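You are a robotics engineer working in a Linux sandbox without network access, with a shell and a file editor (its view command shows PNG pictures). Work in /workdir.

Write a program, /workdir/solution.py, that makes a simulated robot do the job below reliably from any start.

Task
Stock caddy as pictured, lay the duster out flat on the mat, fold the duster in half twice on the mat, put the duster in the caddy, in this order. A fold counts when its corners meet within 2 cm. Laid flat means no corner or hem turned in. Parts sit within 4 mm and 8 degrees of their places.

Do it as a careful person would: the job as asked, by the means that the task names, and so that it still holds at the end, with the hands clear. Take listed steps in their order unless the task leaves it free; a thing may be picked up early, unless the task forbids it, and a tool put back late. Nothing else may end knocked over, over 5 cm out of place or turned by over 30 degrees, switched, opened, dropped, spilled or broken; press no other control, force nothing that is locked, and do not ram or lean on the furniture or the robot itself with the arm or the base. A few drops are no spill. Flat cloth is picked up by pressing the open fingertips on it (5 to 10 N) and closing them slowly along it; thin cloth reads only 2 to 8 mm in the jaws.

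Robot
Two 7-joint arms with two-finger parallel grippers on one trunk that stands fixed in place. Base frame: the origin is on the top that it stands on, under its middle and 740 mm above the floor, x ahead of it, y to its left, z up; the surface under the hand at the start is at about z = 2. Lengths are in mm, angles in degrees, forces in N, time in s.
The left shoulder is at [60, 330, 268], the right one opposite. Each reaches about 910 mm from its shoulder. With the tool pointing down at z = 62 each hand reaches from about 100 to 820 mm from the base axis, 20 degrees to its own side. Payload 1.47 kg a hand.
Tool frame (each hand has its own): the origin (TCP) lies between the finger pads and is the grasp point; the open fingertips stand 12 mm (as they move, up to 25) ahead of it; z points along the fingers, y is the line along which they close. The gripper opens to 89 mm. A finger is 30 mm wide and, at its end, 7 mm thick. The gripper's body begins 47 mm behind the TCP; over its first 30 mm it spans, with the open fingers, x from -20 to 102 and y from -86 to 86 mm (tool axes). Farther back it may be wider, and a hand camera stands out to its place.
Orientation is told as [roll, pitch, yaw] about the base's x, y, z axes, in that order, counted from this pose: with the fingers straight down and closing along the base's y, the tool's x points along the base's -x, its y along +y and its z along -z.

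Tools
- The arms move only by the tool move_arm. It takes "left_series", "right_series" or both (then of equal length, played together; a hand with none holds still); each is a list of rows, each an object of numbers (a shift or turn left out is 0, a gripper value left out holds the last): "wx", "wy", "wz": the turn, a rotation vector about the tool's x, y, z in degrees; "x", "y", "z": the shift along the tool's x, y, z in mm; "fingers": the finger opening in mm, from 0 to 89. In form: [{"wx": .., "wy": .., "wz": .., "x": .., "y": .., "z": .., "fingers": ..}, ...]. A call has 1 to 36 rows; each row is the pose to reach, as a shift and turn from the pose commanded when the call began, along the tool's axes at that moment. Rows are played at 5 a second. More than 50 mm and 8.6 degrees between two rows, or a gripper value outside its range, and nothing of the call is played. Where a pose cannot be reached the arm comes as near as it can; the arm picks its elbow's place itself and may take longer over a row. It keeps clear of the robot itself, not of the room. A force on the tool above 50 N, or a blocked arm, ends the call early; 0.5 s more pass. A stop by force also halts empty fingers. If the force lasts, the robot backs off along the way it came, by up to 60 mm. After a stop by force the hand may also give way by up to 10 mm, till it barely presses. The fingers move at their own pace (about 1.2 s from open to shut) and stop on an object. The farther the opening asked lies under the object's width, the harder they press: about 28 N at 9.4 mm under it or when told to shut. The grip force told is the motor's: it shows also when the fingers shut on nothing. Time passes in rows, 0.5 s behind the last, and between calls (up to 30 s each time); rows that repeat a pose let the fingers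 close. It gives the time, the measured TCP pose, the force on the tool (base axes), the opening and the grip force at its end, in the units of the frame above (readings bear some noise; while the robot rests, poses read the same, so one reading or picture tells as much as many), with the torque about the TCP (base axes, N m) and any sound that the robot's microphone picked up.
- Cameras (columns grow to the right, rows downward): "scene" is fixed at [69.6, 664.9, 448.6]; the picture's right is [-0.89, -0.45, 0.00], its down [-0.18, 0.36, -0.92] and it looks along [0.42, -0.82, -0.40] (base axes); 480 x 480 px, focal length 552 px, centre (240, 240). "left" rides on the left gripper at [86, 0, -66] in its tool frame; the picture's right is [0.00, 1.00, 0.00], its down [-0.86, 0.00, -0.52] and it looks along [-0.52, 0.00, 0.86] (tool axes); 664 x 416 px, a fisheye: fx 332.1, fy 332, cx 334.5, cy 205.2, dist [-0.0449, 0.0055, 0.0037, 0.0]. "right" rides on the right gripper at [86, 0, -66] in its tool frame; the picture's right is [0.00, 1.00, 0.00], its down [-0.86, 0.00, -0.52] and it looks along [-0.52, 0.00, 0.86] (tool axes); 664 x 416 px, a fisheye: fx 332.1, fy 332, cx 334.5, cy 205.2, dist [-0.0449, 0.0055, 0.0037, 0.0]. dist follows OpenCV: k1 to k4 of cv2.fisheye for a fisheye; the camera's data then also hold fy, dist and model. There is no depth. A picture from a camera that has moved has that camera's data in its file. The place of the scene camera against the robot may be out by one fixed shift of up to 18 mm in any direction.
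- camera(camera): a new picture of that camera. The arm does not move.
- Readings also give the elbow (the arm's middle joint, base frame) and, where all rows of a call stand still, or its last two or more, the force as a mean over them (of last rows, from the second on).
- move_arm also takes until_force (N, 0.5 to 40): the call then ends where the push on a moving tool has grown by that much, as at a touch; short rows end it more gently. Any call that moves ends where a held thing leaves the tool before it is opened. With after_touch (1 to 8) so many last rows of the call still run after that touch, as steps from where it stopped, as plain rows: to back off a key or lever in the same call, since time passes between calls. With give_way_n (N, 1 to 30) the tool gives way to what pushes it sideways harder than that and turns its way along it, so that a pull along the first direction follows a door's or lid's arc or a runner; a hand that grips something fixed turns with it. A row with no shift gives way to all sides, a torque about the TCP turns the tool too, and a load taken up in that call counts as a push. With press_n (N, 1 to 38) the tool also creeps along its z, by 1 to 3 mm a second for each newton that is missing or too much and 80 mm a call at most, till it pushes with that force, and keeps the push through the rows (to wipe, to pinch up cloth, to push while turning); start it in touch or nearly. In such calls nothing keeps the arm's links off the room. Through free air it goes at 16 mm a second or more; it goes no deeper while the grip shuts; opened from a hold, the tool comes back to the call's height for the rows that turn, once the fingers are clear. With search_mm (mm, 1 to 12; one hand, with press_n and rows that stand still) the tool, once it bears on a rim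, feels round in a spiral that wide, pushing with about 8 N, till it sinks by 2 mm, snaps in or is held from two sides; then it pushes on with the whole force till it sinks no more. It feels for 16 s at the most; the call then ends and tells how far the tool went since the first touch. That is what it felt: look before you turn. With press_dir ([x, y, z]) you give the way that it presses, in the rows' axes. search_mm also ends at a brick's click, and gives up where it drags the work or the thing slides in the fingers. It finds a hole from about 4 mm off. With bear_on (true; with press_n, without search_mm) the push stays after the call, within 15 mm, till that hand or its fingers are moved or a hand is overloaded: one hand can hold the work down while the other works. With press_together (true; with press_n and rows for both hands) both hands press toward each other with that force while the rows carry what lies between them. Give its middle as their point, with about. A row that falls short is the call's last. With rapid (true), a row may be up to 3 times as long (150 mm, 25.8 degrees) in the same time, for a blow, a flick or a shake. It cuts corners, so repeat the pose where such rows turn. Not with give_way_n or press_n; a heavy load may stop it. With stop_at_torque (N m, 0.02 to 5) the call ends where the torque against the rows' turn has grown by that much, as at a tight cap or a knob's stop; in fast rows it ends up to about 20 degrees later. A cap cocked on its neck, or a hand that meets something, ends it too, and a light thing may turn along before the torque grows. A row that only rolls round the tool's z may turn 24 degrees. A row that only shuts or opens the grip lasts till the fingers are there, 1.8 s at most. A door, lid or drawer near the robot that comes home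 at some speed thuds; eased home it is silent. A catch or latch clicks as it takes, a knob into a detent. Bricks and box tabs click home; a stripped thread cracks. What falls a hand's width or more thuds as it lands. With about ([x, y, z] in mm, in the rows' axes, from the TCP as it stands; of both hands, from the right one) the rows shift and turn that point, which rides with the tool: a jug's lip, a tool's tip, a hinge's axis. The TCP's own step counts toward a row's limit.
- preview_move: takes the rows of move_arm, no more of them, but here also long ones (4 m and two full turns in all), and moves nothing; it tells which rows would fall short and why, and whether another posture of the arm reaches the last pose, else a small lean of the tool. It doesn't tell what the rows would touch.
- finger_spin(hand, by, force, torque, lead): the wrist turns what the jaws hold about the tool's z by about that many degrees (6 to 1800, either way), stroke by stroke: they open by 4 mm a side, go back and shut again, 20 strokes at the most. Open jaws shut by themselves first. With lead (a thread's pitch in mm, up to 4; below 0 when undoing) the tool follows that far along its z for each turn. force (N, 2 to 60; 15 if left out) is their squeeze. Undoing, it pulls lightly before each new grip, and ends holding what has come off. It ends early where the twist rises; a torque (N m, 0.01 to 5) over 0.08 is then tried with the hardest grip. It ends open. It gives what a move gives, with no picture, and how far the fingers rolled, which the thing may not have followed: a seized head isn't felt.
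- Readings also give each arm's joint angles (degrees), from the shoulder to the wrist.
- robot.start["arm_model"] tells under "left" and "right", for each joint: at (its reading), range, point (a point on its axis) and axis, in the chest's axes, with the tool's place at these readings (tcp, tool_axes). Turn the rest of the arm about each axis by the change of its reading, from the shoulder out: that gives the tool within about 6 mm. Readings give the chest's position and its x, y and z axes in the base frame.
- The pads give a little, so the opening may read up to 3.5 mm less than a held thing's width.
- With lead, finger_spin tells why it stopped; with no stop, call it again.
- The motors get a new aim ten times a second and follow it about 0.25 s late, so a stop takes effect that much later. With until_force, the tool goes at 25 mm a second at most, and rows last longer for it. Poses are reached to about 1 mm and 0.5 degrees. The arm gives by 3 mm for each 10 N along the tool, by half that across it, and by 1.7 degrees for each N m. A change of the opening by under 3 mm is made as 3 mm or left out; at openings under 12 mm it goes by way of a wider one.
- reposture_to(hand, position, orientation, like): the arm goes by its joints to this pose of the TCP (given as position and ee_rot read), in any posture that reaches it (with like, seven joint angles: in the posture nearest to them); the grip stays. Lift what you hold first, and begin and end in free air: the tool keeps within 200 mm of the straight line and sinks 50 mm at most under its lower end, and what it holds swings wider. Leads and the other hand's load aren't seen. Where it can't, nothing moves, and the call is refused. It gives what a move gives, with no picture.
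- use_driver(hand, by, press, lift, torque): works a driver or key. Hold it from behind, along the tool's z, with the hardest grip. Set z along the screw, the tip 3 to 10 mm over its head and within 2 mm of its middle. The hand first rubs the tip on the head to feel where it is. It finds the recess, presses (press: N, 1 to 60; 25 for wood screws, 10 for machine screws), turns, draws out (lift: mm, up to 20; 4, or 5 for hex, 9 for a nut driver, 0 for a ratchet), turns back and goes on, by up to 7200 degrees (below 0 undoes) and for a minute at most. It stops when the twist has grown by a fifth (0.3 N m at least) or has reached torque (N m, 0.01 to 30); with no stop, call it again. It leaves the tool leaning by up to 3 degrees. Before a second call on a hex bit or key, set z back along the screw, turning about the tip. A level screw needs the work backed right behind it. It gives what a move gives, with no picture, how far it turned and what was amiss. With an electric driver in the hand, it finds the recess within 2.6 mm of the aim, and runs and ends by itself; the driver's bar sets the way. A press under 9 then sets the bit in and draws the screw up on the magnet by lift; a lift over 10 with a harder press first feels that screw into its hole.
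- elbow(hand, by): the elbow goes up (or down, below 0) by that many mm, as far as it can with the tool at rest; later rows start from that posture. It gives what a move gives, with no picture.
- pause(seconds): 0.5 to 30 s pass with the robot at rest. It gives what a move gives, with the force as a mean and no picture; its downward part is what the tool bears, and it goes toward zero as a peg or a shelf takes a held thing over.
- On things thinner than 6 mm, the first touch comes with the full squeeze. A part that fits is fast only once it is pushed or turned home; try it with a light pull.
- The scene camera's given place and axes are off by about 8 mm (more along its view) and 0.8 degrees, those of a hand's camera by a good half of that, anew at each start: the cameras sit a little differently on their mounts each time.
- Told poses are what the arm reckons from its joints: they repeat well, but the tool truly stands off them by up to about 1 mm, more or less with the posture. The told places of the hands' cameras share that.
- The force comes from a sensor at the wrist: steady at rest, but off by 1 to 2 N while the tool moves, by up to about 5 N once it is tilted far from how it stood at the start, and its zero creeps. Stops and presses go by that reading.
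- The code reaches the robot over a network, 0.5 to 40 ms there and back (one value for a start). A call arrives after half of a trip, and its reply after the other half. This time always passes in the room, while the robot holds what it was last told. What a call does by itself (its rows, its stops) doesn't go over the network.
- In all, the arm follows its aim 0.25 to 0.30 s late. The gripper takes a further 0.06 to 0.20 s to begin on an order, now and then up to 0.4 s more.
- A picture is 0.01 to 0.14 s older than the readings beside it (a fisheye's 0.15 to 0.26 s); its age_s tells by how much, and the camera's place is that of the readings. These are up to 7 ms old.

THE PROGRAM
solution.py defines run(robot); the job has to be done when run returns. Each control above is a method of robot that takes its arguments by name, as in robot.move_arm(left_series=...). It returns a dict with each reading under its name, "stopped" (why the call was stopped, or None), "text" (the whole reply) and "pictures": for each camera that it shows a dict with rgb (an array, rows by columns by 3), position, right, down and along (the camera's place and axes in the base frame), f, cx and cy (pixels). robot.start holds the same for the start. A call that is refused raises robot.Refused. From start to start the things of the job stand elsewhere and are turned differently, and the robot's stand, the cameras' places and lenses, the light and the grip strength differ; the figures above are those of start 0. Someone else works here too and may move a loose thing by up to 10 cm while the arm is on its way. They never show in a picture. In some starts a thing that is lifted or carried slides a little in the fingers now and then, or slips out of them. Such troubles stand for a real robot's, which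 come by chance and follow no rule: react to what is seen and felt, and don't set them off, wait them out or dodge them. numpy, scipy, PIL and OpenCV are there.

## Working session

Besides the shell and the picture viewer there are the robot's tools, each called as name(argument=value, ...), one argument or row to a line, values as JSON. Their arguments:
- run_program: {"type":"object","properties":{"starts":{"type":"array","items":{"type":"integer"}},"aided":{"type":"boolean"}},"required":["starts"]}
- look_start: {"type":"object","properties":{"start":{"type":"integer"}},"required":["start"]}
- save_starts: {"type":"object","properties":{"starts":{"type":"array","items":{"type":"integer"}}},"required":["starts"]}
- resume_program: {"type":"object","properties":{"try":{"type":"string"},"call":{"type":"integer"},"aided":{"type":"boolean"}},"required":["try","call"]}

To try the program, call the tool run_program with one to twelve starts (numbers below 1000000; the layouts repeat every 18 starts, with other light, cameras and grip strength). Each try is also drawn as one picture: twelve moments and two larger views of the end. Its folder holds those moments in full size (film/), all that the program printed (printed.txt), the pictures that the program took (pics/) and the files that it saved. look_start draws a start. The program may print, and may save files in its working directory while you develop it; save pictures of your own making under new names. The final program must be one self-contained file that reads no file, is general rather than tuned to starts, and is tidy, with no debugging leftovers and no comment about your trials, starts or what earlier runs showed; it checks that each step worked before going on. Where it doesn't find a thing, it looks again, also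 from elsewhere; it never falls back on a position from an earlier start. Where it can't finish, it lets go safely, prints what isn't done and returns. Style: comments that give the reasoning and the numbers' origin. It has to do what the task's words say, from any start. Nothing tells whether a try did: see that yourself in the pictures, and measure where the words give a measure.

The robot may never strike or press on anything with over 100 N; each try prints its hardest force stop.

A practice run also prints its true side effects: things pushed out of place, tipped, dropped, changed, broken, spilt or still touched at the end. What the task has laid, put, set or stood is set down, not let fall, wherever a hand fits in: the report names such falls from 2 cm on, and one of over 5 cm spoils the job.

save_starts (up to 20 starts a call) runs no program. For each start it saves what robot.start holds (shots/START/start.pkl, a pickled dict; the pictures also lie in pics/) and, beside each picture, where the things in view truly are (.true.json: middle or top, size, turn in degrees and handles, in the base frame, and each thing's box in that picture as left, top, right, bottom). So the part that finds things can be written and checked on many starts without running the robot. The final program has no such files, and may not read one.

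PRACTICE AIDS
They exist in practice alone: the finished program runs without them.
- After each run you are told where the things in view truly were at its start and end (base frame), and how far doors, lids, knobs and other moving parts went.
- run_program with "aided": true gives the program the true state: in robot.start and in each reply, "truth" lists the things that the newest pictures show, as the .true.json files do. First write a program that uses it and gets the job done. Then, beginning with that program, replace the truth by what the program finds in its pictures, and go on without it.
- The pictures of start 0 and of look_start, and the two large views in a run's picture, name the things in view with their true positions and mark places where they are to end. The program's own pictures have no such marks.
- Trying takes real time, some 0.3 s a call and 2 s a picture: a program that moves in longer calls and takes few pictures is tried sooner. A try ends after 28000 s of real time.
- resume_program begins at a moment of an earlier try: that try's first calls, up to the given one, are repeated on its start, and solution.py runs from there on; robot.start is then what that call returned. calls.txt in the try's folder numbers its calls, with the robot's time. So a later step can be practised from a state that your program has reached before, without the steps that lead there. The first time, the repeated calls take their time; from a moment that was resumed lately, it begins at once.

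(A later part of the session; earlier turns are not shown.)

```bash
cd /workdir; cat dev/q1_fold.py; cat dev/d2.py; cat dev/d4.py; cat dev/dbg.py
```

```text
# ---------------------------------------------------------------------------------------------
# Folding the duster and putting it away
# ---------------------------------------------------------------------------------------------

HALF = SIDE / 2
FOLD_PINCH = 46.0   # from this opening the pleat rises within about 11 mm of the middle between the fingers
PACK_Z = 8.0        # the height of the folded duster's outline
# How the fingertips lay down a half that hangs 129 mm below them: (way to go, height over the floor).
# Forward they go a little faster than down, which keeps it taut.
FOLD_PATH = ((165.0, 150.0), (135.0, 120.0), (25.0, 24.0))


class Folder(Flattener):
    """Folds the duster by lifting it along a middle line: its halves then hang corner to corner."""

    def fold_plans(self, ends, insets, goals, places):
        """Ways to lift the line between two ends, turn it to one of the headings and lay the pack about a place."""
        mat, line = self.bench.mat, ends[1] - ends[0]

        def stations(inset, twists, goal, way, place, lean):
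            pair = Pair(ends.mean(0), heading(line), np.linalg.norm(line) - 2 * inset, 0, twists)
            forward = bearing(mat.angle + goal - 90 * way)
            laid = pair._replace(middle=mat.world(place) + (HALF / 2 - 11) * forward, heading=mat.angle + goal)
            return [pair.touching(), pair.at(150.0), *(
                laid.at(MAT_Z + z, -to_go * forward, lean_toward(-forward, lean)) for to_go, z in (*FOLD_PATH, (0, 9)))]

        for inset, twists, goal, way, place, lean in product(insets, twist_choices(), goals, (1, -1), places,
                                                             (TRAIL_LEAN, 10, 0)):
            plan = partial(stations, inset, twists, goal, way, place, lean)
            yield lean / 20 - insets.index(inset) / 2 - dist(place, places[0]) / 100, plan, plan

    def take_line(self, station, layers):
        """Pinch up a middle line. Jaws that read other than one pleat of so many layers let go and try again."""
        hands = list(station)
        for opening in (FOLD_PINCH, FOLD_PINCH + 8, FOLD_PINCH - 4, FOLD_PINCH + 4):
            self.pinch({h: station[h] for h in hands}, opening, holding=set(station) - set(hands))
            hands = [h for h in station if not 1.4 * layers < self.arms.opening(h) < 1.6 * layers + 1.9]
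            if not hands:
                return
            self.release(hands, opening + 8)
        raise Trouble("the middle line could not be pinched up")

    def fold(self, plans, layers):
        """Gives the sight of the result."""
        plan = self.best(plans, FOLD_PINCH)
        if not plan:
            raise Trouble("there is no room to fold the duster")
        stations = plan()
        log('FOLD',plan.args,[{h[0]:(p.position.astype(int).tolist(),int(p.yaw)) for h,p in st.items()} for st in (stations[0],stations[-1])])  #DBG
        self.take_line(stations[0], layers)
        self.carry(stations[1:3], step=18.0)
        self.arms.call("pause", seconds=1.0)
        pw(self.arms,'hanging')  #DBG
        self.carry(stations[3:], step=18.0)
        self.arms.set_fingers(HANDS, 22.0)
        self.rise(HANDS)
        end = middle_of(stations[-1])
        return self.look(end + HALF / 2 * unit(middle_of(stations[2]) - end), 330.0, PACK_Z)

    def fold_once(self, sheet):
        """Fold the near half and the far one together. The pack is laid down a quarter turn round, because only
        side by side can the hands stand as close together as the second fold needs."""
        ends = (sheet.quad[[0, 1]] + sheet.quad[[3, 2]]) / 2
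        return self.fold(self.fold_plans(ends, (18, 30, 42), (0, 180), list(product((10, 24, -4), (80, 98)))), 1)

    def fold_again(self, sheet):
        ends = sheet.box.world(np.outer((-0.5, 0.5), (0, sheet.size[1])))
        return self.fold(self.fold_plans(ends, (15, 11, 7), (90,), list(product((40, 0, 80), (50, 80)))), 2)

    def stow_plans(self, sheet, spine, inset=24.0):
        """Ways to take the pack by its last fold, which faces that way, and draw it down into the tray."""
        tray = self.bench.caddy.world(TRAY_MIDDLE)
        point = sheet.outline[np.argmax(sheet.outline @ spine)] @ spine * spine + (
            sheet.middle @ leftward(spine)) * leftward(spine) - inset * spine

        def stations(half, quarter, lean, x, ahead):
            grip = self.arms.unwound("right", touching(point, heading(spine) + half - 90))
            forward = bearing(wrap(self.bench.caddy.angle + 90, heading(spine) + quarter, 180.0))
            yaw = grip.yaw + wrap(heading(forward) - heading(spine))
            end, back = tray + (x, 0) + (HALF / 2 - inset + ahead) * forward, lean_toward(-forward, lean)
            # On the way it hangs above the tallest item.
            return [{"right": pose} for pose in (grip, grip.at_z(290.0), tips_at(tray, 265.0, yaw), *(
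                tips_at(end - to_go * forward, CADDY_FLOOR + z, yaw, tilt) for to_go, z, tilt in (
                    (125, 165, back), (110, 112, back), (15, 32, back), (0, 28, (0, 0)), (6, 16, (0, 0)))))]

        for half, quarter, lean, x, ahead in product((0, 180), (-90, 90), (15, 0, 30), (0, -8, 8), (10, 0, 20)):
            plan = partial(stations, half, quarter, lean, x, ahead)
            yield -abs(lean - 15) / 60 - abs(x) / 40 - abs(ahead - 10) / 60, plan, plan

    def stow(self, sheet, spine):
        """Take the folded duster by its fold and lay it in the caddy's tray; gives the sight of it there."""
        arms = self.arms
        self.bench.park("left")
        self.bench.relocate_caddy()
        plan = self.best(self.stow_plans(sheet, spine), FOLD_PINCH)
        if not plan:
            raise Trouble("there is no room to lay the duster in the caddy")
        stations = plan()
        log('STOW',plan.args,[{h[0]:(p.position.astype(int).tolist(),int(p.yaw),p.lean.round()) for h,p in st.items()} for st in (stations[0],stations[3],stations[-1])])  #DBG
        self.pinch(stations[0], FOLD_PINCH + 2)
        self.carry(stations[1:2], step=18.0)
        pw(arms,'lifted')  #DBG
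        self.carry(stations[2:4], step=22.0)
        arms.call("pause", seconds=1.0)
        pw(arms,'hanging')  #DBG
        self.carry(stations[4:], step=15.0)
        pw(arms,'down')  #DBG
        self.release(["right"], FOLD_PINCH)
        arms.go("right", arms.aim["right"].at_z(190.0))
        return self.look(self.bench.caddy.world(TRAY_MIDDLE), 330.0, PACK_Z + 4)


def drive(robot):
    b=Bench(robot); a=b.arms
    views=b.survey(); log('t',b.arms.reading['t'],b.mat,b.caddy,b.leaflet)
    pickle.dump((b.mounts,tuple(b.mat),tuple(b.caddy)),open('state.pkl','wb'))
    mid=find_duster(views[0])
    Stocker(b,views).stock()
    log('STOCKED',a.reading['t']); f=Folder(b)
    s=f.lay_flat(np.array(mid,float)); log('FLAT',a.reading['t'])
    s=f.fold_once(s); log('FOLDED1',a.reading['t'],s.size)
    s,handle=f.fold_again(s); log('FOLDED2',a.reading['t'],s.size)
    s=f.stow(handle); log('STOWED',a.reading['t'],s.size,b.caddy.local(s.box[:2])-TRAY_MIDDLE)
    for h in HANDS: b.park(h)
def shake(f,offs,tag):
    a=f.arms
    a.call('move_arm',rapid=True,**{h+'_series':a.rows(h,[a.aim[h].moved(np.array(o,float)) for o in offs]) for h in HANDS})
    log(a.stopped); a.call('pause',seconds=1.0); a.robot.camera(camera='scene'); a.set_fingers(HANDS,0); pw(a,tag)
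def drive(robot):
    b=resumed(robot,4); a=b.arms; f=Folder(b)
    pair=Pair(np.array([264.5,-63]),91.,231.,0,{'left':180.,'right':0.})
    st=f.lift_stations(pair); f.take(st[0],np.array([380.,-62])); f.carry(st[1:])
    f.tauten(60); a.call('pause',seconds=1.0); a.set_fingers(HANDS,0); pw(a,'hanging')
    a.go_both({h:[a.aim[h].moved(UP*90)] for h in HANDS})
    O=(0,0,0)
    shake(f,[(0,0,-140),O,(0,0,-140),O,O],'vertical')
    shake(f,[(0,0,-140),(0,0,-140),O,O,(0,0,-140),(0,0,-140),O,O],'vertical2')
    shake(f,[(60,0,0),(-60,0,0),(60,0,0),(-60,0,0),O,O],'level')
    shake(f,[(70,0,0),(70,0,0),(-70,0,0),(-70,0,0),(70,0,0),(70,0,0),O,O],'level2')
import json, time, pickle
T0=time.time()
def log(*a):
    with open('log.txt','a') as f: print('[%4.0f]'%(time.time()-T0),*a,file=f)
def truth(arms,n):
    r=None
    for t in arms.reading.get('truth',[]):
        if t['name']==n: r=t
    return r
def show(arms,h,tag=''):
    L=arms.reading; log(tag,'t=%.1f'%L['t'],h,L[h+'_position'],L[h+'_ee_rot'],'F',L[h+'_force'],'open',L[h+'_opening'],L[h+'_finger_force'],'q',[int(v) for v in L[h+'_joint angles']],arms.stopped or '')
def dus(arms,tag=''):
    d=truth(arms,'duster')
    if d: log(tag,'t=%.0f'%arms.reading['t'],'own',[[int(v) for v in c] for c in d['own_corners']],'open',d['lies_open'],'top',d['top_z'],{k:v for k,v in d.items() if k not in('name','own_corners','corners','lies_open','top_z','box','centre')} or '')
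np.set_printoptions(precision=2,suppress=True,linewidth=250,legacy='1.25')
def resumed(robot,start):
    if 'arm_model' not in robot.start:
        robot.start['arm_model']={'left':{'point':[[60,330,0]]},'right':{'point':[[60,-330,0]]}}
    b=Bench(robot); m,mat,caddy=STATES[start]
    for h in HANDS: b.mounts[h][:]=m[h]
    b.leaflet=(-240,212); b.mat=Frame(*mat); b.caddy=Frame(*caddy)
    return b
def own(arms): return np.array(truth(arms,'duster')['own_corners'])
def pw(a,tag):
    d=truth(a,'duster')
    if not d: return log(tag,'t %.0f'%a.reading['t'],'open',a.opening('left'),a.opening('right'))
    o=own(a); log(tag,'t %.0f'%a.reading['t'],str(o.astype(int).tolist()).replace(' ',''),'AB %.0f DC %.0f AD %.0f BC %.0f AC %.0f BD %.0f'%tuple(dist(o[i],o[j]) for i,j in ((0,3),(1,2),(0,1),(3,2),(0,2),(3,1))),'top %d'%d['top_z'],d['lies_open'],'open',a.opening('left'),a.opening('right'))
def logitem(arms,item,s):
    t=truth(arms,item.name)
    if s.score>0.3 and t:
        e=(s.foot+s.axis*item.height/2-t['centre'])[:2]
        if s.score<0.5 or s.axis[2]<.5 or np.abs(e).max()>2.5: log('  see',item.name,'%.2f'%s.score,e.round(1),'LYING' if s.axis[2]<.5 else '')
    elif s.score>0.3: log('  see',item.name,'%.2f'%s.score,s.foot.round(),'LYING' if s.axis[2]<.5 else '')
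def run(robot):
    import traceback
    try: drive(robot)
    except Exception: log('CRASH',traceback.format_exc()[-900:])
def near(a,p):
    if not truth(a,'duster'): return ''
    d=np.linalg.norm(own(a)[:,:2]-p[:2],axis=1); return ' '.join('%s%d'%('ADCB'[k],d[k]) for k in np.argsort(d) if d[k]<60)
```

```bash
cd /workdir; cat dev/p0_head.py dev/p1_motion.py dev/p5_bench.py
```

```text
"""Stock the cleaning caddy, lay the duster flat, fold it twice and put it in the caddy.

Lengths are in mm, angles in degrees, forces in N, all in the base frame.
"""
from collections import namedtuple
from functools import cache, partial
from itertools import permutations, product

import cv2
import numpy as np
from scipy import ndimage
from scipy.optimize import least_squares, minimize
from scipy.spatial.transform import Rotation

HANDS = ("left", "right")
UP = np.array([0.0, 0.0, 1.0])


class Trouble(Exception):
    """A step that did not work out."""


def other(hand):
    return "left" if hand == "right" else "right"


def unit(v):
    v = np.asarray(v, float)
    return v / (np.linalg.norm(v, axis=-1, keepdims=True) + 1e-12)


def dist(a, b):
    return float(np.linalg.norm(np.subtract(a, b)))


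def heading(v):
    return float(np.degrees(np.arctan2(v[1], v[0])))


def bearing(angle):
    """The level unit vector with that heading."""
    return np.array([np.cos(np.radians(angle)), np.sin(np.radians(angle))])


def leftward(v):
    """A level vector turned by a quarter turn to the left."""
    v = np.asarray(v, float)
    return np.stack([-v[..., 1], v[..., 0]], -1)


def wrap(angle, about=0.0, period=360.0):
    return about + (angle - about + period / 2) % period - period / 2


def at_height(xy, z):
    xy = np.asarray(xy, float)[..., :2]
    return np.concatenate([xy, np.broadcast_to(z, xy.shape[:-1])[..., None]], -1)


def turn(vector):
    """The rotation matrix of a rotation vector in degrees."""
    return Rotation.from_rotvec(np.asarray(vector, float), degrees=True).as_matrix()


# ---------------------------------------------------------------------------------------------
# Poses and motion
# ---------------------------------------------------------------------------------------------

TOOL_DOWN = np.diag([-1.0, 1.0, -1.0])    # the tool's axes at roll = pitch = yaw = 0
CAMERA_AT = np.array([86.0, 0.0, -66.0])  # a hand camera in its tool frame
CAMERA_TILT = 31.0                        # it looks this far across the tool's z
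ROW_TURN = 8.0                            # a row may turn 8.6 degrees
WRIST_RANGE = 165.0                       # the last joint ends at 175 degrees
OPEN = 89.0
# From the arm model: the sixth joint lies 247 mm behind the TCP and 76 mm aside, toward the base,
# and the elbow's range lets it be 139 to 648 mm from the shoulder.
WRIST_BEHIND, WRIST_OFFSET, STRETCH = 247.0, 76.0, (135.0, 640.0)
SHOULDER_Z, UPPER_ARM, FOREARM = 268.0, 298.0, 351.0


class Pose(namedtuple("Pose", "position yaw lean")):
    """A tool pose: fingers down, turned by yaw, then leant by a level rotation vector."""

    def __new__(cls, position, yaw, lean=(0.0, 0.0)):
        return super().__new__(cls, np.array(position, float), float(yaw), np.array(lean, float))

    @property
    def axes(self):
        return turn([*self.lean, 0.0]) @ turn([0.0, 0.0, self.yaw]) @ TOOL_DOWN

    @classmethod
    def from_axes(cls, position, axes):
        pivot = np.cross(-UP, axes[:, 2])
        angle = np.degrees(np.arctan2(np.linalg.norm(pivot), -axes[2, 2]))
        lean = angle * unit(pivot)
        return cls(position, heading(-(turn(-lean) @ axes)[:, 0]), lean[:2])

    def moved(self, shift):
        return Pose(self.position + shift, self.yaw, self.lean)

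    def at(self, position):
        return Pose(position, self.yaw, self.lean)

    def at_z(self, z):
        return self.at(at_height(self.position, z))

    def toward(self, other, share):
        return Pose(*(a + share * (b - a) for a, b in zip(self, other)))


def lean_toward(direction, angle):
    """The lean that makes the fingers point that far toward a level direction."""
    return -angle * leftward(unit(np.asarray(direction)[:2]))


def camera_pose(camera, yaw, tilt=CAMERA_TILT):
    """The tool pose that puts its camera at a point; with the full tilt it looks straight down."""
    pose = Pose(camera, yaw, lean_toward(bearing(yaw), -tilt))
    return pose.moved(-pose.axes @ CAMERA_AT)


def tip_reach(opening):
    """How far the fingertips stand ahead of the TCP: 12 when open, 25 when shut, along an arc."""
    return float(np.interp(opening, [0, 20, 40, 60, 75, 89], [25.0, 24.5, 23.0, 20.0, 16.5, 12.0]))


class Arms:
    """Both arms, driven by absolute poses; keeps the newest readings."""

    def __init__(self, robot):
        self.robot = robot
        self.reading = dict(robot.start)
        self.stopped = None
        self.base = {h: np.array(robot.start["arm_model"][h]["point"][0][:2]) for h in HANDS}
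        self.aim = {h: self.pose(h) for h in HANDS}  # the pose last commanded, which rows count from

    def call(self, control, **arguments):
        try:
            reply = getattr(self.robot, control)(**arguments)
        except self.robot.Refused as why:
            raise Trouble(f"{control} was refused: {why}") from None
        self.reading.update(reply)
        self.stopped = reply["stopped"]
        return reply

    def opening(self, hand):
        return self.reading[hand + "_opening"]

    def squeeze(self, hand):
        return self.reading[hand + "_finger_force"]

    def force(self, hand):
        return np.array(self.reading[hand + "_force"])

    def torque(self, hand):
        return np.array(self.reading[hand + "_ft_torque"])

    def radius(self, hand, point):
        return dist(point[:2], self.base[hand])

    def mid_yaw(self, hand, point):
        """The yaw that has the last joint in mid-range: the camera faces away from the arm's base."""
        return heading(point[:2] - self.base[hand]) + (180.0 if hand == "left" else -180.0)

    def wrist(self, hand, point, yaw):
        """About how far from its middle the last joint stands at such a pose."""
        return abs(wrap(yaw - self.mid_yaw(hand, np.asarray(point))))

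    def stretch(self, hand, pose):
        """How far the upright arm's sixth joint is from its shoulder."""
        flange = pose.position - WRIST_BEHIND * pose.axes[:, 2]
        return float(np.hypot(self.radius(hand, flange) - WRIST_OFFSET, flange[2] - SHOULDER_Z))

    def ease(self, hand, pose):
        """How far a pose is from the limits of the upright arm, in mm or degrees; below 0 it is beyond one."""
        flange, stretch = pose.position - WRIST_BEHIND * pose.axes[:, 2], self.stretch(hand, pose)
        return min(self.radius(hand, flange) - 160, stretch - STRETCH[0], STRETCH[1] - stretch,
                   WRIST_RANGE - self.wrist(hand, flange, pose.yaw))

    def drawn_in(self, hand, pose):
        """The pose, moved toward the arm's base as far as it takes to reach it at its height."""
        inward = at_height(unit(self.base[hand] - pose.position[:2]), 0.0)
        while self.stretch(hand, pose) > STRETCH[1] and self.radius(hand, pose.position) > 400:
            pose = pose.moved(3 * inward)
        return pose

    def spheres(self, hand, pose):
        """Middles and radii of spheres round the upright arm; the joints' housings stand out sideways."""
        shoulder = at_height(self.base[hand], SHOULDER_Z)
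        flange = pose.position - WRIST_BEHIND * pose.axes[:, 2]
        outward = at_height(unit((flange - shoulder)[:2]), 0.0)
        wrist = flange - WRIST_OFFSET * unit(outward - pose.axes[:, 2] * (outward @ pose.axes[:, 2]))
        stretch, line = dist(wrist, shoulder), unit(wrist - shoulder)
        along = np.clip((stretch ** 2 + UPPER_ARM ** 2 - FOREARM ** 2) / (2 * stretch), -UPPER_ARM, UPPER_ARM)
        elbow = shoulder + along * line + np.sqrt(UPPER_ARM ** 2 - along ** 2) * np.cross(line, np.cross(UP, outward))
        middles = [*np.linspace(shoulder, shoulder - UP * 200, 3), *np.linspace(shoulder, elbow, 4)[1:],
                   *np.linspace(elbow, wrist, 5)[1:], *np.linspace(flange, pose.position, 4),
                   *(pose.position + pose.axes @ part for part in (CAMERA_AT, (0, 45, -50), (0, -45, -50)))]
        return np.array(middles), np.array([140, 65, 65, 100, 100, 110, 70, 70, 70, 90, 55, 55, 55, 30, 35, 40, 40])

    def gap(self, **poses):
        """The room between the arms, with the hands at these poses or else where they are."""
        (a, ra), (b, rb) = (self.spheres(h, poses.get(h, self.aim[h])) for h in HANDS)
        return float((np.linalg.norm(a[:, None] - b, axis=2) - ra[:, None] - rb).min())

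    def pose(self, hand):
        """The measured pose. Its yaw counts whole turns, so that no move winds past the wrist's stop."""
        axes = Rotation.from_euler("xyz", self.reading[hand + "_ee_rot"], degrees=True).as_matrix()
        pose = Pose.from_axes(self.reading[hand + "_position"], axes @ TOOL_DOWN)
        joint = self.reading[hand + "_joint angles"][6] * (1 if hand == "left" else -1)
        return Pose(pose.position, wrap(pose.yaw, self.mid_yaw(hand, pose.position) + joint), pose.lean)

    def unwound(self, hand, pose):
        return Pose(pose.position, wrap(pose.yaw, self.mid_yaw(hand, pose.position)), pose.lean)

    def rows(self, hand, poses, fingers=None):
        now = self.aim[hand]
        back = now.axes.T
        rows = []
        for pose in poses:
            shift = back @ (pose.position - now.position)
            twist = Rotation.from_matrix(back @ pose.axes).as_rotvec(degrees=True)
            row = dict(zip(("x", "y", "z", "wx", "wy", "wz"), map(float, (*shift, *twist))))
            rows.append(row if fingers is None else dict(row, fingers=float(fingers)))
        return rows

    def follow(self, paths, step=45.0, fingers=None, **options):
        """Move through way poses, {hand: [pose, ...]}, `step` mm a row; two hands keep in step."""
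        tracks = {h: [self.aim[h]] for h in paths}
        for goals in zip(*paths.values()):
            legs = {h: (tracks[h][-1], self.unwound(h, goal)) for h, goal in zip(paths, goals)}
            count = int(np.ceil(max(max(
                dist(a.position, b.position) / step,
                np.hypot(b.yaw - a.yaw, dist(a.lean, b.lean) * 1.1) / ROW_TURN, 0.01)
                for a, b in legs.values())))
            for h, (a, b) in legs.items():
                tracks[h] += [a.toward(b, k / count) for k in range(1, count + 1)]
        tracks = {h: track[1:] for h, track in tracks.items()}
        while True:
            # A call has 36 rows at most, and its turn must stay under half a revolution.
            count = min(36, *(len(track) for track in tracks.values()))
            while any(abs(track[count - 1].yaw - track[0].yaw) > 150 for track in tracks.values()):
                count -= 1
            series = {h + "_series": self.rows(h, track[:count], fingers) for h, track in tracks.items()}
            self.call("move_arm", **series, **options)
            ends = {h: track[count - 1] for h, track in tracks.items()}
            tracks = {h: track[count:] for h, track in tracks.items()}
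            self.track_aims(ends)
            if self.stopped or any(self.missed(h, end) for h, end in ends.items()):
                return False
            if not any(tracks.values()):
                return True

    def track_aims(self, goals):
        """The arm ends up to 1 mm beside its aim, at random; so trust the goal, unless it gave up on it."""
        for hand, goal in goals.items():
            now = self.pose(hand)
            goal = Pose(goal.position, wrap(goal.yaw, now.yaw), goal.lean)
            off = self.stopped or dist(now.position, goal.position) > 4 or self.missed(hand, goal)
            self.aim[hand] = goal.toward(now, 1.0 if off else 0.2)

    def missed(self, hand, goal):
        now = self.pose(hand)
        twist = np.degrees(Rotation.from_matrix(now.axes.T @ goal.axes).magnitude())
        return dist(now.position, goal.position) > 8 or twist > 4

    def go(self, hand, *poses, **options):
        self.go_both({hand: poses}, **options)

    def go_both(self, paths, **options):
        if not self.follow(paths, **options):
            raise Trouble(f"{' and '.join(paths)} hand did not arrive: {self.stopped or 'out of reach'}")

    def can_reach(self, hand, *poses):
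        """Ask the robot whether the way through these poses is open to the arm."""
        track = [self.aim[hand]]
        for pose in poses:
            a, b = track[-1], self.unwound(hand, pose)
            count = int(abs(b.yaw - a.yaw) // 60) + 1
            track += [a.toward(b, k / count) for k in range(1, count + 1)]
        reply = self.robot.preview_move(**{hand + "_series": self.rows(hand, track[1:])})
        return "fall short" not in reply["text"]

    def square_up(self, hand, tolerance=30.0):
        """Undo the elbow's drift, which brings joints to their stops and swings the wrist toward the other arm."""
        joints, pose = self.reading[hand + "_joint angles"], self.aim[hand]
        if max(abs(joints[2]), abs(joints[4])) > tolerance:
            side = 1 if hand == "left" else -1
            upright = [-side * heading(pose.position[:2] - self.base[hand]), 0.0, 0.0, joints[3], 0.0, joints[5],
                       side * (pose.yaw - self.mid_yaw(hand, pose.position))]
            angles = Rotation.from_matrix(pose.axes @ TOOL_DOWN).as_euler("xyz", degrees=True)
            t=self.reading['t']  #DBG
            try:
                self.call("reposture_to", hand=hand, position=pose.position.tolist(), orientation=angles.tolist(),
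                          like=[float(angle) for angle in upright])
            except Trouble as why:
                log(why)  #DBG
                return
            show(self,hand,'squared from %s in %.1f'%(np.round(joints),self.reading['t']-t))  #DBG
            self.track_aims({hand: pose})

    def set_fingers(self, hands, opening, **options):
        self.call("move_arm", **{h + "_series": [{"fingers": float(opening)}] for h in hands}, **options)

    def press(self, rows, force, **options):
        """Play rows, {hand: [row, ...]}, while the tools press along their z; they end where that took them."""
        reply = self.call("move_arm", **{h + "_series": rows[h] for h in rows}, press_n=force, **options)
        self.aim.update({h: self.pose(h) for h in rows})
        return reply


# ---------------------------------------------------------------------------------------------
# The workbench: looking round, and keeping clear of what stands there
# ---------------------------------------------------------------------------------------------

# The leaflet stands behind the mat and the wall behind that; figures in the mat's frame, measured
# in pictures, with 8 mm to spare.
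LEAFLET_FOOT, LEAFLET_LEAN, LEAFLET_TOP, LEAFLET_WIDTH = 192.0, 0.5, 270.0, 436.0
WALL = 390.0
MAST_RADIUS, ARM_RADIUS = 85.0, 100.0  # with the distance that the robot keeps from itself
NEAREST, FARTHEST = 185.0, 700.0       # the reach from an arm's base with the fingers down
TRAVEL_Z = 300.0                       # a TCP this high has the whole hand above the leaflet


def hand_points(pose, opening):
    """Points on the outside of a hand: fingers, linkage, body, camera and wrist."""
    tip, half = tip_reach(opening), opening / 2
    slabs = [((-15, 0, 15), half, tip), ((-15, 0, 15), half + 8, tip), ((-15, 0, 15), half + 14, tip - 18),
             ((-18, 0, 18), half + 28, tip - 38), ((-20, 20), half + 42, -47), ((-42, 42), 55, -77),
             ((70, 102), 25, -47), ((115,), 25, -90), ((-45, 45), 35, -200)]
    local = np.array([[x, side * y, z] for xs, y, z in slabs for x in xs for side in (-1, 1)])
    return pose.position + local @ pose.axes.T


def room_from(points, item, foot, axis):
    """How far points are from an item, taken as a cylinder."""
    along = (points - foot) @ axis
    aside = np.linalg.norm(points - foot - along[:, None] * axis, axis=1) - item.width / 2
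    return float(np.max([aside, along - item.height, -along], axis=0).min())


def find_leaflet(view, mat):
    """Between which y of the mat's frame the leaflet stands, by the two green caddies in its lower row."""
    z, y = np.meshgrid(np.arange(0.0, 140.0, 2.0), np.arange(-400.0, 350.0, 2.0), indexing="ij")
    face = at_height(mat.world(np.stack([LEAFLET_FOOT + 8 + LEAFLET_LEAN * z, y], -1)), z)
    places = sorted(y[patch].mean() for patch in patches(view.sample(caddy_mask(view), face) > 0.5, 700))
    if len(places) != 2 or abs(places[1] - places[0] - 200) > 30:
        return -LEAFLET_WIDTH / 2 - 60, LEAFLET_WIDTH / 2 + 10  # anywhere behind the mat
    middle = places[1] - 102.0
    return middle - LEAFLET_WIDTH / 2, middle + LEAFLET_WIDTH / 2


class Bench:
    """What the robot knows of its workbench, and its means of looking at it."""

    def __init__(self, robot):
        self.arms = Arms(robot)
        self.mounts = {h: np.zeros(6) for h in HANDS}
        self.mat = self.caddy = self.leaflet = None

    def look(self, *hands):
        """New views. A picture is up to 0.26 s older than its pose, so the arms come to rest first."""
        self.arms.call("pause", seconds=0.5)
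        views = [View(self.arms.robot.camera(camera=h)["pictures"][h], self.mounts[h], self.arms.opening(h))
                 for h in hands]
        return views[0] if len(views) == 1 else views

    def room(self, points):
        """How far points are from the wall, the leaflet, the mast and the arms' columns."""
        x, y = self.mat.local(points).T
        z = points[:, 2]
        leaflet = np.max([0.9 * (LEAFLET_FOOT + LEAFLET_LEAN * z - x), z - LEAFLET_TOP,
                          self.leaflet[0] - y, y - self.leaflet[1]], axis=0)
        columns = [np.linalg.norm(points[:, :2] - base, axis=1) - ARM_RADIUS for base in self.arms.base.values()]
        return float(np.min([WALL - x, leaflet, np.linalg.norm(points[:, :2], axis=1) - MAST_RADIUS, *columns]))

    def caddy_room(self, points):
        """How far points are from the stocked caddy: from its walls, and from its row of items."""
        def outside(middle, size):
            return (np.abs(self.caddy.local(points) - middle) - np.divide(size, 2)).max(1)

        z = points[:, 2]
        walls = np.max([outside(CADDY_MIDDLE, CADDY_SIZE), -outside(TRAY_MIDDLE, TRAY_SIZE), z - CADDY_TOP], axis=0)
        items = np.maximum(outside((0, 0), (44, 215)), z - CADDY_FLOOR - max(item.height for item in ITEMS))
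        return float(min(walls.min(), items.min()))

    def transit_height(self, hand, goal, least=160.0):
        """The lowest height from which the hand's way to a goal passes the leaflet."""
        now, goal = self.arms.aim[hand], self.arms.unwound(hand, goal)
        for height in np.arange(least, TRAVEL_Z + 30, 20.0):
            way = [now.toward(goal, share).at_z(height) for share in np.linspace(0, 1, 15)]
            room = [self.room(hand_points(pose, OPEN)) for pose in way]
            if min(room) >= min(20.0, room[0], room[-1]):
                return height
        return TRAVEL_Z + 30

    def travel(self, hand, goal, height, **options):
        """Up to a height, across, and down to the goal; the way across bends round the arm's base."""
        arms = self.arms
        for last_try in (False, True):
            now = arms.aim[hand]
            start, end = (arms.drawn_in(hand, pose.at_z(max(height, pose.position[2])))
                          for pose in (now, arms.unwound(hand, goal)))
            half = start.toward(end, 0.5)
            short = min(280.0, max(arms.radius(hand, pose.position) for pose in (start, end))) - arms.radius(hand, half.position)
            half = half.moved(at_height(max(short, 0.0) * unit(half.position[:2] - arms.base[hand]), 0.0))
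            # At full stretch the hand first rises as straight as it can, and comes down the same way.
            up, down = (arms.drawn_in(hand, low.at_z((low.position[2] + high.position[2]) / 2))
                        for low, high in ((now, start), (goal, end)))
            if arms.follow({hand: [up, start, half, end, down, goal]}, **options):
                return
            if arms.stopped or last_try:
                raise Trouble(f"the {hand} hand did not arrive: {arms.stopped or 'out of reach'}")
            show(arms,hand,'SHORT of %s'%(goal,))  #DBG
            arms.square_up(hand, tolerance=5.0)

    def move(self, hand, goal, least=160.0, **options):
        self.travel(hand, goal, self.transit_height(hand, goal, least), **options)

    def parking(self, hand):
        """A pose out of the other hand's way."""
        side = 1 if hand == "left" else -1
        return Pose([360.0, 480.0 * side, TRAVEL_Z + 30], 150.0 * side)

    def park(self, hand):
        goal = self.parking(hand)
        if dist(self.arms.aim[hand].position, goal.position) > 10:
            self.travel(hand, goal._replace(yaw=self.arms.aim[hand].yaw) if self.arms.wrist(
                hand, goal.position, self.arms.aim[hand].yaw) < 140 else goal, 200.0)

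    def relocate_caddy(self):
        """Find the caddy again by its outline, from above; it may have been moved, but hardly turned round."""
        for yaw, aside in ((-270, (0, 0)), (-180, (40, 100)), (-90, (40, -100))):
            eye = at_height(self.caddy.world(np.add(CADDY_MIDDLE, aside)), 400.0)
            goal = camera_pose(eye, yaw, 15.0)
            outward = unit(goal.position[:2] - self.arms.base["right"])
            goal = goal.moved(at_height(outward * max(260 - self.arms.radius("right", goal.position), 0), 0.0))
            self.move("right", goal, TRAVEL_Z)
            view = self.look("right")
            caddy = caddy_by_outline(view, self.caddy)
            log('relocate',caddy and np.array(caddy)-self.caddy)  #DBG
            if caddy:
                self.caddy = caddy
                return view
        raise Trouble("the caddy was not found again")

    def survey(self):
        """Find the mat and the caddy and calibrate both cameras; gives the left camera's views."""
        arms = self.arms
        arms.go_both({h: [arms.aim[h].at_z(max(arms.aim[h].position[2], TRAVEL_Z + 30))] for h in HANDS}, fingers=OPEN)
        mat = caddy = None
        for place, yaw in (((380, -310, 520), -90), ((380, -400, 500), -100), ((420, -220, 520), -120)):
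            arms.go_both({"left": [camera_pose((400, 150, 480), 90)], "right": [camera_pose(place, yaw)]})
            left, right = ([view] for view in self.look(*HANDS))
            mat, caddy = mat or find_mat(right[0]), caddy or find_caddy(right[0])
            if mat and caddy:
                break
        else:
            raise Trouble("the mat and the caddy were not found")
        # Different yaws, heights and tilts separate the mount's six figures from one another.
        for yaw, tilt, height, aside in ((180, 20, 300, (60, 230)), (270, 8, 360, (20, 330)), (270, 25, 250, (0, 200))):
            holes = at_height(caddy.world((0, 0)), height - 30)
            over_holes = camera_pose(holes + at_height(bearing(-yaw) * (tilt - CAMERA_TILT) * 3, 0.0), -yaw, tilt)
            arms.go_both({"left": [camera_pose(at_height(mat.world(aside), height + 50), yaw, tilt)],
                          "right": [over_holes]})
            for views, view in zip((left, right), self.look(*HANDS)):
                views.append(view)
        self.mat, self.caddy = calibrate(self.mounts["right"], mat, right, caddy, right[1:])
        calibrate(self.mounts["left"], self.mat, left, self.caddy)  # by the mat alone
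        self.leaflet = find_leaflet(right[0], self.mat)
        return left
```

```bash
cd /workdir; cat dev/p7_sheet.py dev/p8_hands.py
```

```text
# ---------------------------------------------------------------------------------------------
# Seeing the duster
# ---------------------------------------------------------------------------------------------

SIDE = 274.0     # the duster is square; this is how it measures in a picture, lying flat
CLOTH_Z = 3.0    # the height of its outline where it lies flat

# A corner of the outline: its two hems leave it `ahead` (counterclockwise) and `behind`, the cloth ends
# `blunt` mm short of where they meet, and `flaw` is small where it looks like one of the cloth's own.
Corner = namedtuple("Corner", "point index ahead behind blunt flaw")


def duster_mask(view):
    return view.colour((36, 60), sat=(0.42, 1.0), val=(0.08, 9.0))


def find_duster(view):
    """The middle of the largest yellow patch on the table, or None."""
    found = patches(TABLE.draw(view, duster_mask(view), 15.0) > 0.5, 4000 / TABLE.cell ** 2)
    return TABLE.points[found[0]].mean(0) if found else None


class Sheet:
    """The duster as a view from above shows it: its outline and its corners."""

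    def __init__(self, view, middle, z=CLOTH_Z):
        self.view = view
        self.grid = grid = Grid(middle - 300, middle + 300, 1.0)
        rgb = grid.draw(view, view.rgb, z)
        near = ndimage.binary_dilation(patches(grid.draw(view, duster_mask(view), z) > 0.5, 1)[0], iterations=4)
        # Red less blue, as a share of both, is 0.5 on the cloth in light and shade, and 0 on the table.
        yellow = ndimage.gaussian_filter((rgb[..., 0] - rgb[..., 2]) / (rgb[..., 0] + rgb[..., 2] + 0.02), 0.8)
        self.mask = ndimage.binary_fill_holes(patches(near & (yellow > 0.45 * np.median(yellow[near])), 1)[0])
        self.share = float(self.mask.sum()) / SIDE ** 2
        self.middle = grid.points[self.mask].mean(0)
        self.depth = ndimage.distance_transform_edt(self.mask)
        self.outline = self.evenly(grid.outline(self.mask))
        outward = -leftward(self.along(np.arange(len(self.outline)), 4))
        self.whole = view.sees(at_height(self.outline + 6 * outward, z)).mean() > 0.98
        # The smallest rectangle round it; of its four turns, the one nearest to the robot's own.
        centre, _, angle = cv2.minAreaRect(self.outline.astype(np.float32))
        self.box = Frame(*centre, wrap(angle, period=90))
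        self.size = np.ptp(self.box.local(self.outline), axis=0)
        # What sticks out along its diagonals: far right, far left, near left and near right.
        self.quad = np.array([self.outline[np.argmax(self.outline @ bearing(self.box.angle + diagonal))]
                              for diagonal in (-45, 45, 135, 225)])
        # Hem 0 is the far one; the left, the near and the right one follow.
        self.hems = np.linalg.norm(np.roll(self.quad, -1, axis=0) - self.quad, axis=1)
        self.corners = self.find_corners()
        self.sharp = [any(c.flaw < 2.3 and c.blunt < 9 and dist(c.point, tip) < 14 for c in self.corners)
                      for tip in self.quad]

    @staticmethod
    def evenly(points):
        """A closed outline, smoothed, counterclockwise and with a point every mm."""
        points = ndimage.gaussian_filter1d(points, 1.2, axis=0, mode="wrap")
        if np.sum(leftward(points) * np.roll(points, -1, 0)) < 0:
            points = points[::-1]
        points = np.vstack([points, points[:1]])
        way = np.concatenate([[0], np.cumsum(np.linalg.norm(np.diff(points, axis=0), axis=1))])
        return np.column_stack([np.interp(np.arange(0, way[-1], 1.0), way, points[:, k]) for k in range(2)])

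    def at(self, index):
        return self.outline[np.asarray(index, int) % len(self.outline)]

    def along(self, index, span=8):
        return unit(self.at(np.add(index, span)) - self.at(np.subtract(index, span)))

    def inside(self, point, inset):
        """The place nearest to a point that lies so far inside the outline."""
        deep = self.grid.points[self.depth >= min(inset, self.depth.max())]
        return deep[np.argmin(np.linalg.norm(deep - point, axis=1))]

    def share_beyond(self, point, direction):
        """How much of the cloth's area shows beyond a point, in that direction."""
        return float(np.sum((self.grid.points[self.mask][::16] - point) @ direction > 0)) * 16 / SIDE ** 2

    def tips(self):
        """Where the outline sticks out: the corners of its hull."""
        hull = cv2.convexHull(self.outline.astype(np.float32))
        return cv2.approxPolyDP(hull, 6.0, True)[:, 0].astype(float)

    def bends(self, span):
        """By how much the outline turns left at each of its points, from `span` before it to `span` after."""
        index = np.arange(len(self.outline))
        before, after = self.along(index - span, span - 1), self.along(index + span, span - 1)
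        bend = np.degrees(np.arctan2(np.sum(leftward(before) * after, 1), np.sum(before * after, 1)))
        return ndimage.gaussian_filter1d(bend, span / 3.5, mode="wrap")

    def line(self, first, last):
        """The line through a stretch of outline: a point, the direction and how far the stretch strays."""
        points = self.at(np.arange(min(first, last), max(first, last)))
        middle = points.mean(0)
        direction = np.linalg.svd(points - middle, full_matrices=False)[2][0]
        direction *= np.sign(direction @ (self.at(last) - self.at(first)))
        return middle, direction, float(np.std((points - middle) @ leftward(direction)))

    def find_corners(self):
        """The outline's convex bends, best first: sharp ones, and at a coarser scale those with a curled tip."""
        found = []
        for span, near, far, tip, penalty in ((7, 5, 32, 2.0, 0.0), (24, 24, 70, 17.0, 0.8)):
            bend = self.bends(span)
            for k in np.flatnonzero((bend > 45) & (bend == ndimage.maximum_filter1d(bend, 4 * span, mode="wrap"))):
                (a, u, stray_a), (b, v, stray_b) = self.line(k + near, k + far), self.line(k - near, k - far)
                angle = np.degrees(np.arccos(np.clip(u @ v, -1, 1)))
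                if 40 < angle < 135:
                    point = a + u * np.linalg.solve(np.column_stack([u, -v]), b - a)[0]
                    blunt = np.linalg.norm(self.at(np.arange(k - near - 3, k + near + 4)) - point, axis=1).min()
                    flaw = abs(angle - 90) / 12 + max(blunt - tip, 0) / 1.5 + max(stray_a, stray_b) + penalty
                    found.append(Corner(point, int(k), u, v, float(blunt), float(flaw)))
        corners = []
        for corner in sorted(found, key=lambda corner: corner.flaw):
            if all(dist(corner.point, better.point) > 28 for better in corners):
                corners.append(corner)
        return corners

    def is_flat(self):
        """Whether it shows all of its square. The least that can be turned in, a strip 23 mm wide or a
        corner cut that far back, shortens a side or blunts a corner; a ridge leaves a notch in the outline."""
        blunt = (self.size - np.abs(2 * self.box.local(self.quad))).sum(1) / 2
        notch = (self.size / 2 - np.abs(self.box.local(self.outline))).min(1)
        self.dbg=(self.hems.round(),blunt.round(),notch.max().round(1),''.join('.S'[int(v)] for v in self.sharp))  #DBG
        return self.whole and self.hems.min() > SIDE - 16 and blunt.max() < 16 and notch.max() < 12

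# ---------------------------------------------------------------------------------------------
# Handling the duster
# ---------------------------------------------------------------------------------------------

PINCH = 30.0        # the opening from which a pleat is pinched up beside a hem
PINCH_FORCE = 8.0   # within the 5 to 10 N advised
LIGHT_FORCE = 3.0   # enough for the fingertips to take the cloth along
INSET = 22.0        # this far inside a hem, both open fingertips stand on the cloth
SIDES = {"left": 1, "right": -1}
CLEAR_Z = 110.0     # an empty hand passes over the duster at this height
FIRM_PLEAT = 1.55   # a pleat reads 2 mm in the jaws; what reads less is a bare edge, and slips


def tips_at(point, z, yaw, lean=(0.0, 0.0)):
    """The pose that has the shut fingertips at height z over a point."""
    pose = Pose(at_height(point, z), yaw, lean)
    return pose.moved(-tip_reach(0) * pose.axes[:, 2])


def touching(point, yaw, lean=(0.0, 0.0)):
    """The pose that has the fingertips on the cloth; leaning, they stand on one end of their 30 mm edge."""
    pose = tips_at(point, CLOTH_Z, yaw, lean)
    return pose.moved(15 * pose.axes[:, 0] * np.clip(10 * pose.axes[2, 0], -1, 1))


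def closing_rows(opening, step):
    """Rows that shut the fingers slowly. The tiny shifts make them timed; plain ones would close at full speed."""
    openings = [*np.arange(opening - step, 11, -step), 6.0, 0.0, 0.0, 0.0]
    return [{"fingers": float(f), "z": 0.01 * k} for k, f in enumerate(openings)]


def middle_of(station):
    return np.mean([pose.position[:2] for pose in station.values()], axis=0)


class ClothHands:
    """The moves that all work on the duster is made of. A station is a pose for each hand that takes part."""

    def __init__(self, bench):
        self.bench, self.arms = bench, bench.arms

    def leeway(self, stations, opening=PINCH):
        """How far a series of stations stays from the arms' limits, the furniture and the other arm."""
        arms, margins = self.arms, []
        # A hand that holds the cloth can't unwind its wrist on the way.
        wound = {h: arms.unwound(h, pose).yaw - pose.yaw for h, pose in stations[0].items()}
        between = [{h: a[h].toward(b[h], share) for h in a} for a, b in zip(stations, stations[1:])
                   for share in np.linspace(0, 1, 2 + int(dist(middle_of(a), middle_of(b)) // 25))[1:-1]]
        for station in stations + between:
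            margins.append(arms.gap(**{h: station.get(h, self.bench.parking(h)) for h in HANDS}))
            for hand, pose in station.items():
                points = hand_points(pose, opening)
                margins += [arms.ease(hand, pose), self.bench.room(points), self.bench.caddy_room(points),
                            WRIST_RANGE - abs(pose.yaw + wound[hand] - arms.mid_yaw(hand, pose.position))]
            if min(margins) < 0:
                break
        return min(margins)

    def best(self, plans, opening=PINCH):
        """Of (merit, stations, plan), the plan of most merit that the arms have room for, or None.

        Checking the room takes time, so `stations` is a function that gives them. 20 mm of room is plenty.
        """
        most, chosen = -np.inf, None
        for merit, stations, plan in sorted(plans, key=lambda plan: -plan[0]):
            if merit > most and (room := self.leeway(stations(), opening)) > 0:
                if merit - max(20 - room, 0) / 10 > most:
                    most, chosen = merit - max(20 - room, 0) / 10, plan
        return chosen

    def viewpoint(self, hand, eye):
        """The pose for a view from `eye`, or from near it, that is clear of all else and needs least turning."""
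        options = []
        for aside in ((0, 0, 0), (70, 0, 0), (70, -70, 0), (70, 70, 0), (140, 0, 0), (140, -100, 0)):
            for yaw in range(0, 360, 15):
                # With this tilt what lies under the camera shows above the picture's middle, clear of the fingers.
                tilt = 23.0 + np.degrees(bearing(yaw) @ aside[:2] / eye[2])
                pose = self.arms.unwound(hand, camera_pose(eye + aside, yaw, tilt))
                options.append((abs(pose.yaw - self.arms.aim[hand].yaw) + 3 * np.linalg.norm(aside)
                                + 30 * max(30 - self.leeway([{hand: pose}], OPEN), 0), pose))
        return min(options, key=lambda option: option[0])[1]

    def look(self, middle, height=430.0, z=CLOTH_Z):
        """The duster, seen from straight above; where it isn't, the mat and the table beside it are tried."""
        places = [self.bench.mat.world(place) for place in ((0, 0), (0, 350), (-60, -300), (200, 400))]
        sheet = None
        for _ in range(3 + len(places)):
            hand = "left" if middle[1] > -260 and self.arms.radius("left", middle) > 260 else "right"
            self.bench.park(other(hand))
            self.bench.move(hand, self.viewpoint(hand, at_height(middle, height)), CLEAR_Z, fingers=OPEN)
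            view = self.bench.look(hand)
            found = find_duster(view)
            if found is not None:
                sheet = Sheet(view, found, z)
                if dist(sheet.middle, middle[:2]) < (100 if sheet.whole else 15):
                    break
                middle = sheet.middle
            elif places:
                middle, height = places.pop(0), 480.0
        if not sheet:
            raise Trouble("the duster was not found")
        pw(self.arms,'LOOK %.2f'%sheet.share)  #DBG
        log('   ',sheet.is_flat(),*sheet.dbg,np.array(sheet.box).round(),sheet.size.round(),[round(c.flaw,1) for c in sheet.corners if c.flaw<5])  #DBG
        return sheet

    def approach(self, station, opening, holding):
        """Bring the hands down until their fingertips touch the cloth; gives the torques felt before that."""
        arms = self.arms
        if not holding:
            for hand in set(HANDS) - set(station):
                self.bench.park(hand)
            # Each hand may stand where the other has to go; then one clears out first.
            if len(station) == 2 and max(arms.gap(**{h: station[h].at_z(CLEAR_Z)}) for h in HANDS) < 60:
                self.bench.park("left")
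        for hand in sorted(station, key=lambda h: -arms.gap(**{h: station[h]})):
            self.bench.move(hand, station[hand].at_z(CLEAR_Z), CLEAR_Z, fingers=opening)
            arms.square_up(hand)
        arms.go_both({h: [pose.moved(UP * 45)] for h, pose in station.items()})
        arms.call("pause", seconds=0.5)
        idle = {h: arms.torque(h) for h in station}
        for hand, pose in station.items():
            arms.follow({hand: [pose.moved(UP * -8)]}, step=5.0, until_force=2.5)
        return idle

    def pinch(self, station, opening=PINCH, holding=()):
        """Press the open fingertips on the cloth and close them along it; gives the hands that stayed empty."""
        arms = self.arms
        self.level(self.approach(station, opening, holding), opening)
        arms.press(dict.fromkeys(station, closing_rows(opening, 3.0)), PINCH_FORCE)
        o=[arms.opening(h) for h in station]  #DBG
        # Friction under the fingertips can stall them short of the pleat; they shut once the push is off.
        arms.follow({h: [arms.aim[h].moved(UP * z) for z in (2, 4, 5, 5, 5)] for h in station}, fingers=0)
        pw(arms,'pinched %s'%o)  #DBG
        return [hand for hand in station if not self.holds(hand, FIRM_PLEAT)]

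    def level(self, idle, opening):
        """Tilt the pressing hands till both fingertips bear.

        A third of a degree lifts one of them off; across a step between layers it takes several degrees.
        """
        arms = self.arms
        tilts, steps, turned = (dict.fromkeys(idle, value) for value in (0.0, 0.0, False))
        L=[]  #DBG
        for _ in range(6):
            arms.press({h: [{"wx": tilt}] * 3 for h, tilt in tilts.items()}, PINCH_FORCE)
            for h in idle:
                # The load's lever, as a share of the way from the middle to a fingertip.
                uneven = (arms.torque(h) - idle[h]) @ arms.aim[h].axes[:, 0] * 1000 / PINCH_FORCE / (opening / 2 + 3)
                L.append('%s%.1f'%(h[0],uneven))  #DBG
                tilts[h] = 0.0
                if abs(uneven) > 0.5:
                    turned[h] |= uneven * steps[h] < 0
                    size = np.clip(abs(steps[h]) * (0.5 if turned[h] else 2.0), 0.35, 2.0)
                    tilts[h] = steps[h] = float(size * np.sign(uneven))
            if not any(tilts.values()):
                break
        log('  level',*L)  #DBG

    def holds(self, hand, least=0.9):
        return self.arms.opening(hand) > least

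    def carry(self, stations, step=28.0):
        self.arms.go_both({h: [station[h] for station in stations] for h in stations[0]}, step=step)
        if not all(self.holds(hand) for hand in stations[0]):
            raise Trouble("the duster slipped out")

    def rise(self, hands):
        self.arms.go_both({h: [self.arms.aim[h].at_z(max(CLEAR_Z, self.arms.aim[h].position[2]))] for h in hands})

    def release(self, hands, opening=40.0):
        """Open the fingers lightly pressed on the cloth, which spreads the pleat out again."""
        self.arms.press(dict.fromkeys(hands, [{"fingers": f} for f in (0.0, 0.0, opening)]), LIGHT_FORCE)
        pw(self.arms,'released')  #DBG
        self.rise(hands)

    def tauten(self, most):
        """Draw the hands apart, by `most` at most, until the cloth between them is just taut; gives by how much."""
        arms = self.arms
        before = arms.aim["left"].position - arms.aim["right"].position
        along, gained = at_height(unit(before[:2]), 0.0), 0.0
        arms.call("pause", seconds=0.5)
        slack = (arms.force("right") - arms.force("left")) @ along / 2
        for _ in range(4):
            arms.follow({h: [arms.aim[h].moved(side * (most - gained) / 2 * along)] for h, side in SIDES.items()},
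                        step=4.0, until_force=2.0)
            stopped = arms.stopped
            arms.call("pause", seconds=0.5)
            gained = (arms.aim["left"].position - arms.aim["right"].position - before) @ along
            tension = (arms.force("right") - arms.force("left")) @ along / 2 - slack
            log('  taut %.0f + %.0f of %.0f tension %.1f (%.1f)'%(before@along,gained,most,tension,slack),bool(stopped))  #DBG
            # The sensor errs by as much while the tool moves, so only a pull that lasts at rest counts.
            if tension > 0.6 or not stopped:
                break
        # The two arms give by 0.3 mm for each newton.
        return gained - 2.0 - 0.6 * tension

    def set_down(self):
        """After a mishap: lay down whatever still hangs from a hand, and let go of it there."""
        arms = self.arms
        for hand in HANDS:
            now = arms.aim[hand]
            if arms.opening(hand) < 20 and self.holds(hand) and now.position[2] > 60:
                ends = [tips_at(now.position[:2] + reach * bearing(way), 15.0, now.yaw)
                        for reach in (0.8 * now.position[2], 0.4 * now.position[2], 0.0) for way in range(0, 360, 30)]
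                if not self.holds(other(hand)) or arms.opening(other(hand)) > 20:
                    self.bench.park(other(hand))
                arms.follow({hand: [next((end for end in ends if self.leeway([{hand: end}]) > 15), ends[-1])]})
        arms.set_fingers(HANDS, 40.0)
        self.rise(HANDS)

    def slide(self, start, end):
        """Press the shut fingertips on the cloth and draw it over the table, from one station to another."""
        arms = self.arms
        self.approach(start, 0.0, ())
        arms.press({h: [{"z": 0.0}] * 2 for h in start}, LIGHT_FORCE)
        shifts = {h: end[h].position - start[h].position for h in start}
        count = min(int(max(map(np.linalg.norm, shifts.values())) // 12) + 1, 35)
        shares = [*np.arange(1, count + 1) / count, 1.0]
        arms.press({h: arms.rows(h, [arms.aim[h].moved(shifts[h] * share) for share in shares]) for h in start},
                   LIGHT_FORCE)
        pw(arms,'slid %s %s'%(arms.stopped,[arms.force(h) for h in start]))  #DBG
        self.rise(start)
```

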